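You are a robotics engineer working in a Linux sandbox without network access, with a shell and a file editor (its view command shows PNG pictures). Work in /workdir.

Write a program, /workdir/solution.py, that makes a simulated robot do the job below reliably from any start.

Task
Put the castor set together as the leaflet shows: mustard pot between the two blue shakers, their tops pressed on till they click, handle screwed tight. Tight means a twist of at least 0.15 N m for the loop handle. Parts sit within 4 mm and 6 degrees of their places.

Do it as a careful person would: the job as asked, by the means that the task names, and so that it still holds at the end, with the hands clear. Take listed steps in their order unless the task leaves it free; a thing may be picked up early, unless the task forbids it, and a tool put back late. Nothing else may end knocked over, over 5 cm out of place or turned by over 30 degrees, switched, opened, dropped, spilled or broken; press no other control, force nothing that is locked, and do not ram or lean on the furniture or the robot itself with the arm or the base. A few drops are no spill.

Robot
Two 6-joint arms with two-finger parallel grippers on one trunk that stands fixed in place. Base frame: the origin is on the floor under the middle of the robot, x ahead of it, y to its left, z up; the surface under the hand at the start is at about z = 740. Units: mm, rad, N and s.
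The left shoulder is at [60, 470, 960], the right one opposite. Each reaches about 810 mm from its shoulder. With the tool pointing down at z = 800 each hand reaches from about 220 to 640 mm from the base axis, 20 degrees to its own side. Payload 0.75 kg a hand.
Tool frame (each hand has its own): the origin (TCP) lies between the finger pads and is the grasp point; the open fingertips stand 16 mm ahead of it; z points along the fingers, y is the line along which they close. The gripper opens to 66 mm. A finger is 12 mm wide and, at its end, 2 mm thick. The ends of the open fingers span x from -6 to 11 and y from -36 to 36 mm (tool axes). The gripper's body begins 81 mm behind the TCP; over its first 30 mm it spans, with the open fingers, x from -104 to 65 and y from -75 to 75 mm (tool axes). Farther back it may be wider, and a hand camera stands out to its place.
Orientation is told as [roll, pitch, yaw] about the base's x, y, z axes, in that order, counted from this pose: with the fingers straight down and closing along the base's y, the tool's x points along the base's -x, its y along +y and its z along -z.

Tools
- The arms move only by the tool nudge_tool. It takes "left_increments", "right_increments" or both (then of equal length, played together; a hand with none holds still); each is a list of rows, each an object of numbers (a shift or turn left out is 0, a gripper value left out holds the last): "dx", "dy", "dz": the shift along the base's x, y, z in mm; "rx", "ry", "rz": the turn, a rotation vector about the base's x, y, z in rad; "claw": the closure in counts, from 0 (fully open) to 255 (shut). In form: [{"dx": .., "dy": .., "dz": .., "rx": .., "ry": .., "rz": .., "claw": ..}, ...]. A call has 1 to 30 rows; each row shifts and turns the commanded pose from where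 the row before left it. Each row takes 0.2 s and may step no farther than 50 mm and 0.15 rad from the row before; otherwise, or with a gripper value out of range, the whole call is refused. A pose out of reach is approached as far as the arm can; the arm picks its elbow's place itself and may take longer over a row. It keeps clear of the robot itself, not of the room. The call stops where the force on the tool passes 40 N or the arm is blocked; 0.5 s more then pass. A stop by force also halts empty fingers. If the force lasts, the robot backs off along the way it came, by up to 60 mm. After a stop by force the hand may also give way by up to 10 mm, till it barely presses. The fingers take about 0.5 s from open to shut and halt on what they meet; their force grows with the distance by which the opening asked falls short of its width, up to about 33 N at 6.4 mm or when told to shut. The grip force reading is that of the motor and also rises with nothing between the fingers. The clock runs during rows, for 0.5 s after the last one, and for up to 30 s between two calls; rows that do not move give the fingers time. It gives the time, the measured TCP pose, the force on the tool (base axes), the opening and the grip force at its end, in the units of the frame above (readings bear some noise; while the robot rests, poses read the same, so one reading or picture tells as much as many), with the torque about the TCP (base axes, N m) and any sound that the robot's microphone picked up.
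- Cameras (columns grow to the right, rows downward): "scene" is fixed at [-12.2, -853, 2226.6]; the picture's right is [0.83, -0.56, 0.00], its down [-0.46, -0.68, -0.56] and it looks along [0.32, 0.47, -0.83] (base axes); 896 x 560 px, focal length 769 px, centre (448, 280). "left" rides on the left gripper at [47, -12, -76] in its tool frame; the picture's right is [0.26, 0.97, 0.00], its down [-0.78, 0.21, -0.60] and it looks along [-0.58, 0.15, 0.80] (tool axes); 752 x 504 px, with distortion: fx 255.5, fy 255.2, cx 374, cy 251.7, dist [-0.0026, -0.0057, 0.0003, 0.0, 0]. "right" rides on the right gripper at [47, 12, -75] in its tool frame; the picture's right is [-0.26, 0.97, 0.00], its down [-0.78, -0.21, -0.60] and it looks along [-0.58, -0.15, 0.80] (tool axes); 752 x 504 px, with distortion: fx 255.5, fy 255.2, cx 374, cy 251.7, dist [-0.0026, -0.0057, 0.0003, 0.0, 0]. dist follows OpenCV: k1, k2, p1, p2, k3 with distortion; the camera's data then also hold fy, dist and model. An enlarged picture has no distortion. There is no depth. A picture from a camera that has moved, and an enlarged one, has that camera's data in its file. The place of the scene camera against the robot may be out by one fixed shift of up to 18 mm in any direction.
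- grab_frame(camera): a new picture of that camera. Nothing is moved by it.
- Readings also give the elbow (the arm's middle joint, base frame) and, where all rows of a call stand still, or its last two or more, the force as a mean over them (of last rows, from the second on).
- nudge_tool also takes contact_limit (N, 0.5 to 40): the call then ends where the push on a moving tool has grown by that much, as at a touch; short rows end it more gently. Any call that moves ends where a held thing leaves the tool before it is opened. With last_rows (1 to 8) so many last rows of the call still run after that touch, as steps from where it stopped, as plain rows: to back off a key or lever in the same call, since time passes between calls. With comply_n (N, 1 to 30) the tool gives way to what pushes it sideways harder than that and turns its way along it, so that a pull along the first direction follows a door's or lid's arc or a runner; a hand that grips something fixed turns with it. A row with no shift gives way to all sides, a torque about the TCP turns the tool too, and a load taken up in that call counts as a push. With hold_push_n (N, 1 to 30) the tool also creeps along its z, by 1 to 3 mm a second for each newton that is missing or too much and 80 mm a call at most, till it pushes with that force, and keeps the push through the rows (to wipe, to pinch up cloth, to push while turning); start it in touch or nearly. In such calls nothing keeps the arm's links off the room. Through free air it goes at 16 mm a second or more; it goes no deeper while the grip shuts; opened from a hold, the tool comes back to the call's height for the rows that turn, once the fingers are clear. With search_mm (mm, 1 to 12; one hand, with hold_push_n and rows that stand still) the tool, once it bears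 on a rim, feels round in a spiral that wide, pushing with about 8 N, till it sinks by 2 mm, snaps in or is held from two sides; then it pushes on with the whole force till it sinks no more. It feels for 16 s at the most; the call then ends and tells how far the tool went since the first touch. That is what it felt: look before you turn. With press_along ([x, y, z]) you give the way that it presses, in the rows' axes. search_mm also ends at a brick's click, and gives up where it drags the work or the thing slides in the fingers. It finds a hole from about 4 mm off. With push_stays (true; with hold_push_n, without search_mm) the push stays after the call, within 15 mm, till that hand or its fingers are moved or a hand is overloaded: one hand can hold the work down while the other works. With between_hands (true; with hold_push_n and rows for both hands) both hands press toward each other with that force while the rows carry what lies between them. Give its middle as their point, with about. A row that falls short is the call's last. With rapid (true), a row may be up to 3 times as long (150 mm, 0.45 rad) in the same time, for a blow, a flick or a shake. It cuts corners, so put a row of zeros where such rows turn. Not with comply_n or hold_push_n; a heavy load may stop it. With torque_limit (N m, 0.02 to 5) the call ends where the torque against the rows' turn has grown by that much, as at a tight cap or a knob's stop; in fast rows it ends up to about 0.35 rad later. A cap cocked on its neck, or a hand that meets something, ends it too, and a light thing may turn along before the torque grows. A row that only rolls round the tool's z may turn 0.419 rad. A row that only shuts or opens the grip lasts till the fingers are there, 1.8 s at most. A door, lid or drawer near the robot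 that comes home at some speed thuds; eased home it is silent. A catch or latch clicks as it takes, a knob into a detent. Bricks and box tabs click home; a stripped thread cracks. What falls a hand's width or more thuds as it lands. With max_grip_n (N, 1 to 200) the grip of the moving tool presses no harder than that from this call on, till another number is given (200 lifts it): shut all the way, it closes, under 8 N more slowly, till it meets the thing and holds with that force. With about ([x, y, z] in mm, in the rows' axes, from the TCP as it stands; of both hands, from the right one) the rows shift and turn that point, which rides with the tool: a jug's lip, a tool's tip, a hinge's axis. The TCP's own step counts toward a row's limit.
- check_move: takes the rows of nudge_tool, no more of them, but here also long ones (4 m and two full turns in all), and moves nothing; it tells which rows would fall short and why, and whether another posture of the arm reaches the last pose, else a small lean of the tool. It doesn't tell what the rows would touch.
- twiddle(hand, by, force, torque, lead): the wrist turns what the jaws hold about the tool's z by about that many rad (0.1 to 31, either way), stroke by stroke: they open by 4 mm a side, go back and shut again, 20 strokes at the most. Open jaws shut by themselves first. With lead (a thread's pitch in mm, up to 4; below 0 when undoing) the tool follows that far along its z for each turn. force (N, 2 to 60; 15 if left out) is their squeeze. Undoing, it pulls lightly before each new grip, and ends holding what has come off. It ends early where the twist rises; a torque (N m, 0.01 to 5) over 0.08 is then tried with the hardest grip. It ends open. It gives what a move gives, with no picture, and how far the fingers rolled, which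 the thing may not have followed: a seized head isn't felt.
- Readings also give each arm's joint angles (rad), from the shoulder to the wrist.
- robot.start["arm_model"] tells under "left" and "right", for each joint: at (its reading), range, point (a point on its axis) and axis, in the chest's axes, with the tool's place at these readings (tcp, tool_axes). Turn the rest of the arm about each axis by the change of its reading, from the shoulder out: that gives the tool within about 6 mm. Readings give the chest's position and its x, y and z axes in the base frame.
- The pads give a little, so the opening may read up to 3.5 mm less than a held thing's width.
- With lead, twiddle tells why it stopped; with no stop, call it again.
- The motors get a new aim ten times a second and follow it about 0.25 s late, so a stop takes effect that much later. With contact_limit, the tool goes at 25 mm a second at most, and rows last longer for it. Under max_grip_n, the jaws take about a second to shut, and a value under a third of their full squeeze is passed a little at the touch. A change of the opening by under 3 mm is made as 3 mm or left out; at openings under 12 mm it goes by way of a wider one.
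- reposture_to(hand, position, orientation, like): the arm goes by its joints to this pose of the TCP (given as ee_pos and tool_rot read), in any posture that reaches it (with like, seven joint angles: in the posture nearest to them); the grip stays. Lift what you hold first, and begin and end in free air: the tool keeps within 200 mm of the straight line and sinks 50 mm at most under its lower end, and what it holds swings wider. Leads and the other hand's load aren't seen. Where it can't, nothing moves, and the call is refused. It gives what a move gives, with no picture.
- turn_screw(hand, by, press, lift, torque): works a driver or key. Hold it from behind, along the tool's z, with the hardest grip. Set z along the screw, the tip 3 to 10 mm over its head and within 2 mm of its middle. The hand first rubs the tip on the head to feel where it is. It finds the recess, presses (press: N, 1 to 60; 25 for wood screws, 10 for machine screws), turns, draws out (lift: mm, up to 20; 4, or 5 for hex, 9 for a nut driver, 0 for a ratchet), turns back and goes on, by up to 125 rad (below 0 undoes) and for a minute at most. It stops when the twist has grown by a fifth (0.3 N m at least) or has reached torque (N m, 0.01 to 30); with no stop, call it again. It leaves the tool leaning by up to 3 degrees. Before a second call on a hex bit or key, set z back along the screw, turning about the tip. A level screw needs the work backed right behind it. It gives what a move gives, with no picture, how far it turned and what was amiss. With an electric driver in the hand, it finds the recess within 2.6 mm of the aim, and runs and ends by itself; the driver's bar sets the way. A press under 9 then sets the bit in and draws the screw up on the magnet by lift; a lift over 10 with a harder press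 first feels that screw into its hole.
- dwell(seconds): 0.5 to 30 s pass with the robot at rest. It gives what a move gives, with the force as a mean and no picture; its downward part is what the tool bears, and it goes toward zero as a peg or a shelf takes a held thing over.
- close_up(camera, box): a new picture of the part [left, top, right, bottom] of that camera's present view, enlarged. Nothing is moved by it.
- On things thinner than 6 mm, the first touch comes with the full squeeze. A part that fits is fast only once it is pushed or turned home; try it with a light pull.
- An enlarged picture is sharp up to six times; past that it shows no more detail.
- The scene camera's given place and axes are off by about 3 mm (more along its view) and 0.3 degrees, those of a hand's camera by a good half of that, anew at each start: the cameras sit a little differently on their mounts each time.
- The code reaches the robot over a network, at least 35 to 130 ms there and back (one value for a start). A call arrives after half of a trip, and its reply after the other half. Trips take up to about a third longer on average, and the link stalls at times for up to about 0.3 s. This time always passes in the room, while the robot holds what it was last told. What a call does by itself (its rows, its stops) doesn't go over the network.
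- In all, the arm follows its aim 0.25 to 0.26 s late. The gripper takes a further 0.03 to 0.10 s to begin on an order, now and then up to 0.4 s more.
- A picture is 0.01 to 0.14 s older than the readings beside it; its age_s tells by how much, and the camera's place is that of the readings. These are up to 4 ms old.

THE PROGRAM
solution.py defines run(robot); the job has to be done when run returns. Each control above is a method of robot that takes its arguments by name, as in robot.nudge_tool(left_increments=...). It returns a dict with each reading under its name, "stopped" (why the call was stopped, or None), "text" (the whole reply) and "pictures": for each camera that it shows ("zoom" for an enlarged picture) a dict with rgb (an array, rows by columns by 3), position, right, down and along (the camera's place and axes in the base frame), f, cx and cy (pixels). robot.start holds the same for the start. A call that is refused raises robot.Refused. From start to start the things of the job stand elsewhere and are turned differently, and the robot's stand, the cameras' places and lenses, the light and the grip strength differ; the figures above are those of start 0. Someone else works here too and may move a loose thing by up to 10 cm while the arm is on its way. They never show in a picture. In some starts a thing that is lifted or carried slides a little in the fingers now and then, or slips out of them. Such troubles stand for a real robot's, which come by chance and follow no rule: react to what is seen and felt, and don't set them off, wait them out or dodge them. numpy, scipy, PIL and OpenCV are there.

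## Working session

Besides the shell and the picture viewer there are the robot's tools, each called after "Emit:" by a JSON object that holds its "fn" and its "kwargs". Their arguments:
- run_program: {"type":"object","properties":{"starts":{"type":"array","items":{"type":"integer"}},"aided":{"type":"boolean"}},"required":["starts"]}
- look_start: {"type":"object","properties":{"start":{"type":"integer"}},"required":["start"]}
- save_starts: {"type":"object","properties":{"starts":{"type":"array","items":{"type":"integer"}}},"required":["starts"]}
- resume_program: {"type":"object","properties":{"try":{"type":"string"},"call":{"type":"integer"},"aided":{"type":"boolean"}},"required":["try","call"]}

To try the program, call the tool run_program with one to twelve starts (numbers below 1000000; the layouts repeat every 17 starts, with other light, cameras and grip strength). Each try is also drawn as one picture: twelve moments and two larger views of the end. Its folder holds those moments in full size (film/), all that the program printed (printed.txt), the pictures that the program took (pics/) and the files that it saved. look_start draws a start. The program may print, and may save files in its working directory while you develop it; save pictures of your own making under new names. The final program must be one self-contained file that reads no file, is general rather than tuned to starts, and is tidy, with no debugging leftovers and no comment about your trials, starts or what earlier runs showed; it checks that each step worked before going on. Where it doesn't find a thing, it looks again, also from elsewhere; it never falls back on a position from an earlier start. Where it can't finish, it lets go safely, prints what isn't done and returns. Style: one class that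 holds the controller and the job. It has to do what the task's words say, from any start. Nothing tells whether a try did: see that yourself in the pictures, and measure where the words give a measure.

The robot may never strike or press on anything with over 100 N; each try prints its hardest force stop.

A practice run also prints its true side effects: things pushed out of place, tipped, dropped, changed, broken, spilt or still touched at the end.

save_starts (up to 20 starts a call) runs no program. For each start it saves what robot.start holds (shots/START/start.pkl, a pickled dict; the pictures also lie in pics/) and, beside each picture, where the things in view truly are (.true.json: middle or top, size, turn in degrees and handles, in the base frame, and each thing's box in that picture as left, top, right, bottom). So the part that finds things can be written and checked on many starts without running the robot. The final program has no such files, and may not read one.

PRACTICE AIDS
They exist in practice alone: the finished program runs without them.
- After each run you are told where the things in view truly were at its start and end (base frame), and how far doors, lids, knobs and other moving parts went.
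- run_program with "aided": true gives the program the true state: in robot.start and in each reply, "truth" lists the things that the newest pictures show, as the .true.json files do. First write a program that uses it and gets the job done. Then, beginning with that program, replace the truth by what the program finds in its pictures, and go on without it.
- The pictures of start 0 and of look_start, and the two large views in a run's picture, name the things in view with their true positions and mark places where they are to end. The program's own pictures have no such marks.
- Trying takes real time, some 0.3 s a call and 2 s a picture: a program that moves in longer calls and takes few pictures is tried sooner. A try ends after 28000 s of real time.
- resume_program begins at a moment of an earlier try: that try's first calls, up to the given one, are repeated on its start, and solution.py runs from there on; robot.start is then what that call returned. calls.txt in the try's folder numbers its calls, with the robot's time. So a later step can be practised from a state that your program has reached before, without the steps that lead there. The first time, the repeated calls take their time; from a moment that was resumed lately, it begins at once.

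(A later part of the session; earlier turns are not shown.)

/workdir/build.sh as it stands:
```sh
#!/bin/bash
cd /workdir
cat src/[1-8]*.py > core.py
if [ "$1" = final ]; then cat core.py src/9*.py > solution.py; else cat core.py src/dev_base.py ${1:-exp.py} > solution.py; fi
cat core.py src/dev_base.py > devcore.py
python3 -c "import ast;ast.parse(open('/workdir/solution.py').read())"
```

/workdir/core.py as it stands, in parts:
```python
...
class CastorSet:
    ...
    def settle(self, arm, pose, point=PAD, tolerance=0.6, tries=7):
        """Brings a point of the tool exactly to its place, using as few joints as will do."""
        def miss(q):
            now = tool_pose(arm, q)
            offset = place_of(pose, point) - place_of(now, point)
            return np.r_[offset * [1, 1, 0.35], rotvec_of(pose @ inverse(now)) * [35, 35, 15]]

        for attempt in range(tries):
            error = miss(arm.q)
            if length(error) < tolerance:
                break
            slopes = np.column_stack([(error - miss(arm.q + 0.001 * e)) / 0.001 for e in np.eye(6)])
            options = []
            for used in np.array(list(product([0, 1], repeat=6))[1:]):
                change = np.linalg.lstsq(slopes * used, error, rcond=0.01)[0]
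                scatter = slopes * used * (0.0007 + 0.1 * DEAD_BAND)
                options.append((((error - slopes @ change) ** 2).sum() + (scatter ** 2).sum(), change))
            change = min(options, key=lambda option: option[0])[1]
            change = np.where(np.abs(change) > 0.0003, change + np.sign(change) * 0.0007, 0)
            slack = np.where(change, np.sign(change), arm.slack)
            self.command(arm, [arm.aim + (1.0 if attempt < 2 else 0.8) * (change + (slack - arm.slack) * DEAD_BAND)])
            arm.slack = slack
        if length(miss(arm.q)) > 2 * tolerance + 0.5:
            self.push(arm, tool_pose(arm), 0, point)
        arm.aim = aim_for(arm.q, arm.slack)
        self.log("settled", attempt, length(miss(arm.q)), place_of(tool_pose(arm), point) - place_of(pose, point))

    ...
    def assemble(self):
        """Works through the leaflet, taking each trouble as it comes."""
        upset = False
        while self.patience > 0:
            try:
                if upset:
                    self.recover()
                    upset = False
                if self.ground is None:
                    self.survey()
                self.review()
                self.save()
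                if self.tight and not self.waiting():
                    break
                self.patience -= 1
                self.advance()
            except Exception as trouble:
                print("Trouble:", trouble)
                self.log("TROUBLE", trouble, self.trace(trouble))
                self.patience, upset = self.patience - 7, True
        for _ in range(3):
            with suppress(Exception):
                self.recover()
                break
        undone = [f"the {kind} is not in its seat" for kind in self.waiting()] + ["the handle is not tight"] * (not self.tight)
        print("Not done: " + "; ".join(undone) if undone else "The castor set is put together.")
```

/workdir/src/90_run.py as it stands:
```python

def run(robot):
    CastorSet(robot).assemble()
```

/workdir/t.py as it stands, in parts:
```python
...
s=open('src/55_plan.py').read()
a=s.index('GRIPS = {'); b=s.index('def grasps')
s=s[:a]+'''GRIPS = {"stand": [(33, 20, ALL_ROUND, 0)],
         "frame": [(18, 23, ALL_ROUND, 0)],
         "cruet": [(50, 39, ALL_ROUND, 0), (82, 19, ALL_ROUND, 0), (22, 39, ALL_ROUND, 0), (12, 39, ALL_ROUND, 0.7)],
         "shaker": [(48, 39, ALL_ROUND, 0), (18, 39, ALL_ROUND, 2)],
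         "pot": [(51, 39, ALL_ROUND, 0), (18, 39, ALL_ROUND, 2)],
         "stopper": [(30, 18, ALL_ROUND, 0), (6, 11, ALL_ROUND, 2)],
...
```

```bash
cd /workdir; cat > strip.py <<'E'
# final build: core without the development logging
import ast,re
src=open('core.py').read()+open('src/90_run.py').read(); lines=src.split('\n'); drop=set()
def islog(n): return isinstance(n,ast.Call) and isinstance(n.func,ast.Attribute) and n.func.attr in('log','save') and getattr(n.func.value,'id','')=='self'
def logstmt(s): return isinstance(s,ast.Expr) and (islog(s.value) or isinstance(s.value,ast.IfExp) and islog(s.value.body))
for n in ast.walk(ast.parse(src)):
    if isinstance(n,ast.stmt) and (logstmt(n) or isinstance(n,ast.If) and not n.orelse and all(map(logstmt,n.body))):
        drop|=set(range(n.lineno-1,n.end_lineno))
out='\n'.join(l for i,l in enumerate(lines) if i not in drop)
out=re.sub(r'\n{4,}','\n\n\n',out); out=re.sub(r'\n+\n(?=def |class |# -----)','\n\n\n',out); out=re.sub(r'(?m)^(# -----.*)\n\n\n','\\1\n\n',out)
ast.parse(out); assert 'self.log' not in out and 'self.save' not in out
open('solution.py','w').write(out.rstrip()+'\n')
E
sed -i 's|if \[ "$1" = final \]; then cat core.py src/9\*.py > solution.py;|if [ "$1" = final ]; then python3 strip.py;|' build.sh; ./build.sh final; wc solution.py; awk 'length>120' solution.py | wc -l; python3 -m pyflakes solution.py; python3 -m black --version; python3 -m pycodestyle --version; cat src/30_calib.py src/35_solids.py
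```

```text
  1908  12202 101100 solution.py
18
# ---------------------------------------------------------------- pictures and calibration

def project(view, points):
    """Pixel positions and depths of points."""
    x, y, depth = np.moveaxis(carry(inverse(view.pose), points), -1, 0)
    scale = float(view.f) / np.maximum(depth, 1.0)
    return np.stack([x * scale + float(view.centre[0]), y * scale + float(view.centre[1])], -1), depth


def rays_of(view, pixels):
    """Directions, in the camera's axes, in which pixels look."""
    plane = (pixels - view.centre) / view.f
    return unit(np.concatenate([plane, np.ones(plane.shape[:-1] + (1,))], -1))


def find_features(view):
    """SIFT features of a picture, as rays and descriptors."""
    grey = cv2.cvtColor(view.rgb, cv2.COLOR_RGB2GRAY)
    clear = cv2.erode(view.clear, np.ones((21, 21), np.uint8))
    sift = cv2.SIFT_create(1500, contrastThreshold=0.012, enable_precise_upscale=True)
    points, descriptors = sift.detectAndCompute(grey, clear)
    if len(points) < 10:
        return ()
    pixels = np.array([point.pt for point in points])
    return rays_of(view, pixels), np.sqrt(descriptors / descriptors.sum(1, keepdims=True)).astype("f2")


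def match_features(views, tolerance):
    """Pairs of rays that show the same point, among those that nearly meet at the present poses."""
    matches = []
    for a, b in combinations(range(len(views)), 2):
        baseline = place_of(views[b].pose) - place_of(views[a].pose)
        if length(baseline) < 10 or not (views[a].features and views[b].features):
            continue
        (rays_a, words_a), (rays_b, words_b) = views[a].features, views[b].features
        normals = unit(np.cross(baseline, rays_a @ views[a].pose[:3, :3].T))
        gap = normals.astype("f4") @ (rays_b @ views[b].pose[:3, :3].T).astype("f4").T
        likeness = (words_a.astype("f4") @ words_b.astype("f4").T) * (np.abs(gap) < tolerance)
        i, j = np.arange(len(rays_a)), likeness.argmax(1)
        best, mutual = likeness[i, j], likeness.argmax(0)[j] == i
        likeness[i, j] = 0
        good = mutual & (best > 0.92) & (1 - best < 0.45 * (1 - likeness.max(1)))
        if good.sum() >= 10:
            matches.append((a, b, rays_a[good], rays_b[j[good]]))
    return matches


def ray_gaps(matches, poses):
    """By what angle matched rays miss each other."""
    gaps = []
    for a, b, rays_a, rays_b in matches:
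        baseline = unit(place_of(poses[b]) - place_of(poses[a]))
        u, v = rays_a @ poses[a][:3, :3].T, rays_b @ poses[b][:3, :3].T
        spread = 2 - (u @ baseline) ** 2 - (v @ baseline) ** 2
        gaps.append(np.cross(u, v) @ baseline / np.sqrt(spread + 1e-3))
    return np.concatenate(gaps)


def adjust(errors, sizes, matches, poses_of, scales):
    """Robust Gauss-Newton steps on the calibration. Also gives the gaps that are left."""
    for scale in scales:
        gaps = ray_gaps(matches, poses_of(errors))
        slopes = np.column_stack([(ray_gaps(matches, poses_of(errors + 0.01 * probe)) - gaps) / 0.01
                                  for probe in np.diag(sizes)])
        weighted = slopes.T / (1 + (gaps / scale) ** 2) ** 2 / (2 * scale) ** 2
        normal = weighted @ slopes + np.eye(len(sizes))
        errors = errors - sizes * np.linalg.solve(normal, weighted @ gaps + errors / sizes)
    return errors, np.abs(gaps)


def calibrate(arms, scene, views, tolerance):
    """Fits the errors of both arms and of the scene camera; gives the number of rays that agree.

    The tolerance is the angle by which the pictures may disagree so far.
    """
    def poses_of(errors):
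        for arm, own in zip(arms.values(), errors[:-6].reshape(2, -1)):
            set_errors(arm, own)
        scene.errors, scene.pose = errors[-6:], stepped(scene.given, errors[-6:])
        for camera, arm in arms.items():
            own = [view for view in views if view.camera == camera]
            for view, pose in zip(own, tool_pose(arm, np.array([view.q for view in own])) @ arm.mount):
                view.pose = pose
        return [view.pose if view.camera in arms else scene.pose for view in views]

    for view in views:
        if view.features is None:
            view.features = find_features(view)
    errors = np.concatenate([item.errors for item in (*arms.values(), scene)])
    scales = np.r_[np.geomspace(tolerance / 3, 0.0012, 10 if tolerance > 0.05 else 3), 0.001]
    errors, gaps = adjust(errors, np.r_[ARM_ERRORS, ARM_ERRORS, SCENE_ERRORS],
                          match_features(views, tolerance), poses_of, scales)
    for view, pose in zip(views, poses_of(errors)):
        view.pose = pose
    return int((gaps < 0.002).sum())

# ---------------------------------------------------------------- solids

SMOOTH, SHARP, DOTTED = range(3)
SIDES = unit(np.array([side for side in product(range(-2, 3), repeat=3) if max(map(abs, side)) == 2], float))


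def lathe(profile, pose=np.eye(4), dots=()):
    """A body of revolution about z. Its profile (r, z, r, z, ...) runs up on the outside.

    The dots, each as r, z and the surface's slope there, are rings of small dark holes.
    """
    corners = np.reshape(profile, (-1, 2)).astype(float)
    bottom, (radius, top) = corners[:, 1].min(), corners.max(0)
    low, high = np.array([0, bottom - 40]), np.array([radius + 40, top + 40])
    mask = np.zeros(((high - low) * 4).astype(int)[::-1], np.uint8)
    cv2.fillPoly(mask, [np.round((corners - low) * 4).astype(np.int32)], 1)
    field = (cv2.distanceTransform(1 - mask, cv2.DIST_L2, 5) - cv2.distanceTransform(mask, cv2.DIST_L2, 5)) / 4

    outline = np.concatenate([np.linspace(a, b, int(np.linalg.norm(b - a) / 3) + 1, endpoint=False)
                              for a, b in zip(corners, np.roll(corners, -1, 0))])
    runs = np.roll(outline, -1, 0) - outline
    normals = unit(runs[:, ::-1] * [1, -1])
    before = np.roll(normals, 1, 0)
    count = int(np.clip(2.5 * radius, 24, 100))
    pitch = 2 * np.pi / count

    def swept(pairs, offset=0.0):
        angles = (np.arange(count)[:, None] + offset) * pitch
        r, z = pairs.T
        return np.stack([r * np.cos(angles), r * np.sin(angles), z + 0 * angles], -1).reshape(-1, 3)

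    radii = outline * [1, 0]
    rings = [swept(outline), swept(radii, 0.5) - swept(radii, -0.5), swept(before), swept(normals)]
    ribs = [swept(outline + runs / 2, 0.5), swept(runs, 0.5), swept(normals), swept(normals, 1)]
    r, z, slope = np.reshape(dots, (-1, 3)).T
    faces, widths = swept(np.c_[np.sin(slope), np.cos(slope)]), np.c_[r + 3, 0 * r]
    dotted = [swept(np.c_[r, z]), swept(widths, 0.5) - swept(widths, -0.5), faces, faces]
    edges = np.stack([np.concatenate(parts) for parts in zip(rings, ribs, dotted)], 1)
    styles = np.r_[np.tile(np.where(dot(before, normals) < 0.8, SHARP, SMOOTH), count),
                   [SMOOTH] * len(ribs[0]), [DOTTED] * len(faces)]
    solid = np.hypot(*edges[:, 0, :2].T) > 0.1
    return placed(Record(field=field, edges=edges[solid], styles=styles[solid],
                         low=np.array([-radius, -radius, bottom]), high=np.array([radius, radius, top])), pose)


def block(size, pose=np.eye(4)):
    """A box about the origin."""
    half, edges = np.array(size) / 2, []
    for along, sign_a, sign_b in product(range(3), (-1, 1), (-1, 1)):
        run, a, b = np.roll(np.eye(3), -along, 0) * [[1], [sign_a], [sign_b]]
        count = int(np.clip(size[along] / 4, 1, 60))
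        edges += [[(a + b + run * share) * half, run * size[along] / count, a, b]
                  for share in (2 * np.arange(count) + 1) / count - 1]
    return placed(Record(field=None, edges=np.array(edges), styles=np.full(len(edges), SHARP),
                         low=-half, high=half), pose)


def placed(body, pose):
    """Moves a body's edges, each a point, its run and the normals of its two faces, to a pose."""
    body.edges = body.edges @ pose[:3, :3].T
    body.edges[:, 0] += place_of(pose)
    body.inward = inverse(pose)
    return body


def solid_of(*bodies):
    """A solid of several bodies. Its turns tell by what angle about each axis its outline moves 1 mm."""
    edges = np.concatenate([body.edges for body in bodies])
    hull = edges[np.unique((edges[:, 0] @ SIDES.T).argmax(0)), 0]
    low, high = hull.min(0), hull.max(0)
    spokes = hull - (low + high) / 2
    is_round = len(bodies) == 1 and bodies[0].field is not None
    return Record(bodies=bodies, edges=edges, styles=np.concatenate([body.styles for body in bodies]),
                  hull=hull, low=low, high=high, middle=(low + high) / 2, radius=length(spokes).max(),
                  turns=[1, 1, not is_round] / length(np.cross(spokes[:, None], np.eye(3))).max(0))


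def depth_in(body, x, y, z):
    """The distance of points, in a body's own axes, from its surface; below zero inside."""
    if body.field is None:
        beyond = np.abs([x, y, z]) - body.high[:, None]
        return np.linalg.norm(np.maximum(beyond, 0), axis=0) + np.minimum(beyond.max(0), 0)
    return map_coordinates(body.field, [(z - body.low[2] + 40) * 4, np.hypot(x, y) * 4], order=1, mode="nearest")


def clearance(things, points, reach=30.0):
    """The distance of points from the nearest of some things, as far as it is within a reach."""
    flat = points.reshape(1, -1, 3).astype("f4")
    least = np.full(flat.shape[1], reach, "f4")
    for thing in things if flat.size else ():
        own = carry(inverse(thing.pose), flat)
        close = np.flatnonzero(cv2.inRange(own, thing.solid.low - reach, thing.solid.high + reach))
        for body in thing.solid.bodies if len(close) else ():
            local = carry(body.inward, own[:, close])
            near = np.flatnonzero(cv2.inRange(local, body.low - reach, body.high + reach))
            least[close[near]] = np.minimum(least[close[near]], depth_in(body, *local[0, near].T))
    return least.reshape(points.shape[:-1])


def middle_of(thing):
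    return place_of(thing.pose, thing.solid.middle)


def circle(r, z, radius, count=12):
    """The profile of a round wire."""
    angles = 2 * np.pi * np.arange(count) / count
    return np.c_[r + radius * np.cos(angles), z + radius * np.sin(angles)]
python3.13: No module named pyflakes
python3.13: No module named black
python3.13: No module named pycodestyle
```

```bash
cd /workdir; awk 'length>120 {print FILENAME": "FNR": "$0}' solution.py | cut -d' ' -f2-; python3 - <<'E'
import ast,re,collections
s=open('solution.py').read(); t=ast.parse(s)
names=collections.Counter(re.findall(r'[A-Za-z_]\w*',s))
for n in ast.walk(t):
    if isinstance(n,(ast.FunctionDef,)) and names[n.name]<2: print('unused def',n.name)
    if isinstance(n,ast.FunctionDef):
        st={x.id for x in ast.walk(n) if isinstance(x,ast.Name) and isinstance(x.ctx,ast.Store)}|{a.arg for a in n.args.args}
        ld={x.id for x in ast.walk(n) if isinstance(x,ast.Name) and isinstance(x.ctx,ast.Load)}
        if st-ld-{'_','self'}: print(n.name,st-ld)
    if isinstance(n,ast.keyword) and n.arg and names[n.arg]<2: print('kw once',n.arg)
    if isinstance(n,ast.Attribute) and isinstance(n.ctx,ast.Store) and names[n.attr]<2: print('attr once',n.attr)
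for n in t.body:
    if isinstance(n,ast.Assign):
        for x in ast.walk(n.targets[0]):
            if isinstance(x,ast.Name) and names[x.id]<2: print('const',x.id)
E
```

```text
460:         lathe([3.8, 0, 9.8, 0, 11, 1.5, 9.2, 14, 4.8, 22, 4.6, 45.5, 7.7, 51.3, 4.5, 57.5, 5.7, 69, 0, 69, 0, 12, 3.8, 12]),
636:         gaps = cv2.remap(dot_gaps(view), *spots, cv2.INTER_LINEAR, borderValue=255) / 80 / length(beside - pixels)[:, None]
645:     soft = cv2.GaussianBlur(cv2.dilate(response, np.ones((1, 2 * int(0.7 * blur / pitch) + 1))), (0, 1), 0.7 * blur / pitch)
858:         upright.pose = lay_down(thing.solid, turn([arc(thing.pose[:3, 2], Z)], middle_of(thing)) @ thing.pose, ground)[0]
909:                 if thing.kind in missing and thing.score > max(LEAST_SCORE, 0.7 * best) and fits_in(thing, known + found):
1012:     costs = np.column_stack([hold.doubt + np.r_[hold.guess, posture_costs(hold.arm, poses @ grasps(hold, AZIMUTHS)).min(1)]
1272:         blockers = planes_of([piece for arm in self.arms.values() if arm is not own for piece in arm_pieces(arm)], 2, pose)
1359:             if find_way(arm, joints_for(arm, pose), self.things() + (obstacles_of(self.other(arm)) if self.other(arm).held else [])):
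1400:         level = shift([*place_of(board.pose)[:2], BOARD_TOP]) @ spin(Z, heading(board.pose[:3, 0])) @ inverse(board.pose)
1448:         places = [stand.pose] + [found.pose for found in find_parts(["stand"], views, self.things(*load, *self.lost()), spots)]
1460:             seen = refit(copy(part), showing(views, part), self.things(part), [1.5, 1.5, 0.3, 0, 0, part.solid.turns[2]])
1489:                 seen = refit(copy(part), showing(views, part), self.things(part), 0.7 * np.r_[1, 1, 0.5, part.solid.turns / 2])
1599:         part.lost = measure(part, self.observe(hull_of(part), [part]), self.things(part), self.ground).score < SURE_SCORE
1699:             if length(offset[:2]) < 8 and abs(offset[2]) < 3.6 and length(lean) < 0.09 and (part.clicked or part.kind != "top"):
1731:         plan = plan_move(self.arms.values(), part, goals, list(stages), self.loose_things(part, *ignored), self.supports())
1797:         steps = [step for step in self.free_steps() if self.misplacement(here + step) < max(self.misplacement(here) - 4, 4)]
1808:             costs = [min(self.costs_past(holds, part, self.stand.solid, 0.75 * step)) + length(step) / 30 for step in steps]
1903:         undone = [f"the {kind} is not in its seat" for kind in self.waiting()] + ["the handle is not tight"] * (not self.tight)
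unused def __init__
kw once contrastThreshold
kw once enable_precise_upscale
kw once mode
kw once alpha
kw once p
kw once max_grip_n
kw once endpoint
kw once dtype
kw once constant_values
kw once return_index
kw once rcond
kw once keepdims
```

```bash
cd /workdir && ls && cat build.sh && awk 'length>120 {print FILENAME": "FNR": "$0}' src/*
```

```text
__pycache__
build.sh
core.py
det.py
devcore.py
drop.py
dry.py
ed.py
exp.py
exp2.py
lg
mem.py
mont.py
o1.txt
o2.txt
old
pics
resume.txt
runs
shots
solution.py
src
st
start0
stats.py
strip.py
syn.py
t.py
t1.py
tab.py
tab2.py
v
viz.py
w1.txt
w2.txt
why.py
why2.py
#!/bin/bash
cd /workdir
cat src/[1-8]*.py > core.py
if [ "$1" = final ]; then python3 strip.py; else cat core.py src/dev_base.py ${1:-exp.py} > solution.py; fi
cat core.py src/dev_base.py > devcore.py
python3 -c "import ast;ast.parse(open('/workdir/solution.py').read())"
src/40_parts.py: 38:         lathe([3.8, 0, 9.8, 0, 11, 1.5, 9.2, 14, 4.8, 22, 4.6, 45.5, 7.7, 51.3, 4.5, 57.5, 5.7, 69, 0, 69, 0, 12, 3.8, 12]),
src/45_fit.py: 91:         gaps = cv2.remap(dot_gaps(view), *spots, cv2.INTER_LINEAR, borderValue=255) / 80 / length(beside - pixels)[:, None]
src/45_fit.py: 100:     soft = cv2.GaussianBlur(cv2.dilate(response, np.ones((1, 2 * int(0.7 * blur / pitch) + 1))), (0, 1), 0.7 * blur / pitch)
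src/50_search.py: 159:         upright.pose = lay_down(thing.solid, turn([arc(thing.pose[:3, 2], Z)], middle_of(thing)) @ thing.pose, ground)[0]
src/50_search.py: 210:                 if thing.kind in missing and thing.score > max(LEAST_SCORE, 0.7 * best) and fits_in(thing, known + found):
src/55_plan.py: 96:     costs = np.column_stack([hold.doubt + np.r_[hold.guess, posture_costs(hold.arm, poses @ grasps(hold, AZIMUTHS)).min(1)]
src/65_look.py: 21:         blockers = planes_of([piece for arm in self.arms.values() if arm is not own for piece in arm_pieces(arm)], 2, pose)
src/65_look.py: 108:             if find_way(arm, joints_for(arm, pose), self.things() + (obstacles_of(self.other(arm)) if self.other(arm).held else [])):
src/65_look.py: 149:         level = shift([*place_of(board.pose)[:2], BOARD_TOP]) @ spin(Z, heading(board.pose[:3, 0])) @ inverse(board.pose)
src/65_look.py: 186:             self.log("where it was", part.kind, *[option.score for option in options]) if options[0].score or part.pose[2, 3] else None
src/65_look.py: 199:         places = [stand.pose] + [found.pose for found in find_parts(["stand"], views, self.things(*load, *self.lost()), spots)]
src/65_look.py: 208:         self.log("follow", len(places), rates.max(), step_between(stand.pose, poses[0])[:3], np.degrees(rotvec_of(move)[2]), self.true(stand))
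src/65_look.py: 212:             seen = refit(copy(part), showing(views, part), self.things(part), [1.5, 1.5, 0.3, 0, 0, part.solid.turns[2]])
src/65_look.py: 241:                 seen = refit(copy(part), showing(views, part), self.things(part), 0.7 * np.r_[1, 1, 0.5, part.solid.turns / 2])
src/65_look.py: 245:                     if part.lost: self.log("doubt", part.kind, camera, seen.score, int(seen.evidence), middle_of(seen) - middle_of(part), [view.n for view in views])
src/70_handle.py: 14:         self.log("before grasp", part.kind, seen.score, int(seen.evidence), step_between(part.pose, seen.pose)[:3], np.degrees(step_between(part.pose, seen.pose)[3:]), [view.n for view in views])
src/70_handle.py: 51:             self.log("  view", view.camera, view.n, seen.score, int(seen.evidence), step_between(host.pose, seen.pose)[:3])
src/70_handle.py: 59:         self.log("held", part.kind, part.score, int(part.evidence), step_between(arm.grip, inverse(tool) @ part.pose)[:3],
src/70_handle.py: 112:         part.lost = measure(part, self.observe(hull_of(part), [part]), self.things(part), self.ground).score < SURE_SCORE
src/70_handle.py: 155:             self.log("press", force, place_of(tool_pose(arm), tip) - place_of(pose, tip), self.reply[arm.hand + "_contact_force"], top.clicked)
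src/70_handle.py: 168:             self.log("check", part.kind, seen.score, step_between(part.pose, seen.pose)[:3], np.degrees(tilt_of(seen.pose)), [view.n for view in views])
src/80_job.py: 27:             if length(offset[:2]) < 8 and abs(offset[2]) < 3.6 and length(lean) < 0.09 and (part.clicked or part.kind != "top"):
src/80_job.py: 59:         plan = plan_move(self.arms.values(), part, goals, list(stages), self.loose_things(part, *ignored), self.supports())
src/80_job.py: 126:         steps = [step for step in self.free_steps() if self.misplacement(here + step) < max(self.misplacement(here) - 4, 4)]
src/80_job.py: 137:             costs = [min(self.costs_past(holds, part, self.stand.solid, 0.75 * step)) + length(step) / 30 for step in steps]
src/80_job.py: 145:         self.log("PLAN", plan.part.kind, plan.arm.hand, plan.moves, plan.cost, "pitch", round(np.degrees(plan.pitch)), plan.height, place_of(plan.place.pose), round(np.degrees(tilt_of(plan.place.pose))))
src/80_job.py: 236:         undone = [f"the {kind} is not in its seat" for kind in self.waiting()] + ["the handle is not tight"] * (not self.tight)
src/dev_base.py: 4: SHORT={'castor stand':'stand','ring frame':'frame','red cruet':'cruet','glass stopper':'stopper','blue shaker':'shaker','yellow mustard pot':'pot','mustard lid':'lid','shaker top':'top','loop handle':'handle'}
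src/dev_base.py: 13:             extra = [l for l in r.get('text', '').split('\n') if l and not l.startswith(('left_', 'right_', 'chest', 'time')) and 'joints allow' not in l and 'times; it' not in l]
src/dev_base.py: 17:             else: print(self.ncall, name[:5], *(f'{k.split("_inc")[0]}={v}' for k, v in o.items()), *([r['time'], place_of(tool_pose(self.arms[h])), 'F', r[h+'_contact_force'], 'T', r[h+'_ft_torque'], 'w', r[h+'_width'], r[h+'_finger_force']] if h+'_ee_pos' in r else []), r.get('stopped') or '', *extra, file=f)
src/dev_base.py: 22:         w = Record(**{k: x for k, x in vars(v).items() if k not in ('clear', 'ridges', 'gaps', 'open', 'features', 'dots', 'rgb')})
src/dev_base.py: 23:         w.jpg = cv2.imencode('.jpg', v.rgb[..., ::-1], [1, 97])[1]; w.parts = [(p.kind, p.pose) for p in self.parts]; w.truth = self.truth
src/dev_base.py: 31:         if not path: self.log('CHECKPOINT', name, self.ncall, 'cpu', round(time.process_time()), 'MB', __import__('resource').getrusage(0).ru_maxrss // 1024, time.strftime('%H:%M'))
src/dev_base.py: 36:         s = cls.__new__(cls); vars(s).update(U(open(path, 'rb')).load()); s.robot = robot; s.reply = getattr(robot, 'start', None)
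src/dev_base.py: 47:     def log(self, *a): print('   #', *(round(x, 2) if isinstance(x, float) else x for x in a), file=open('calls.log', 'a'))
```

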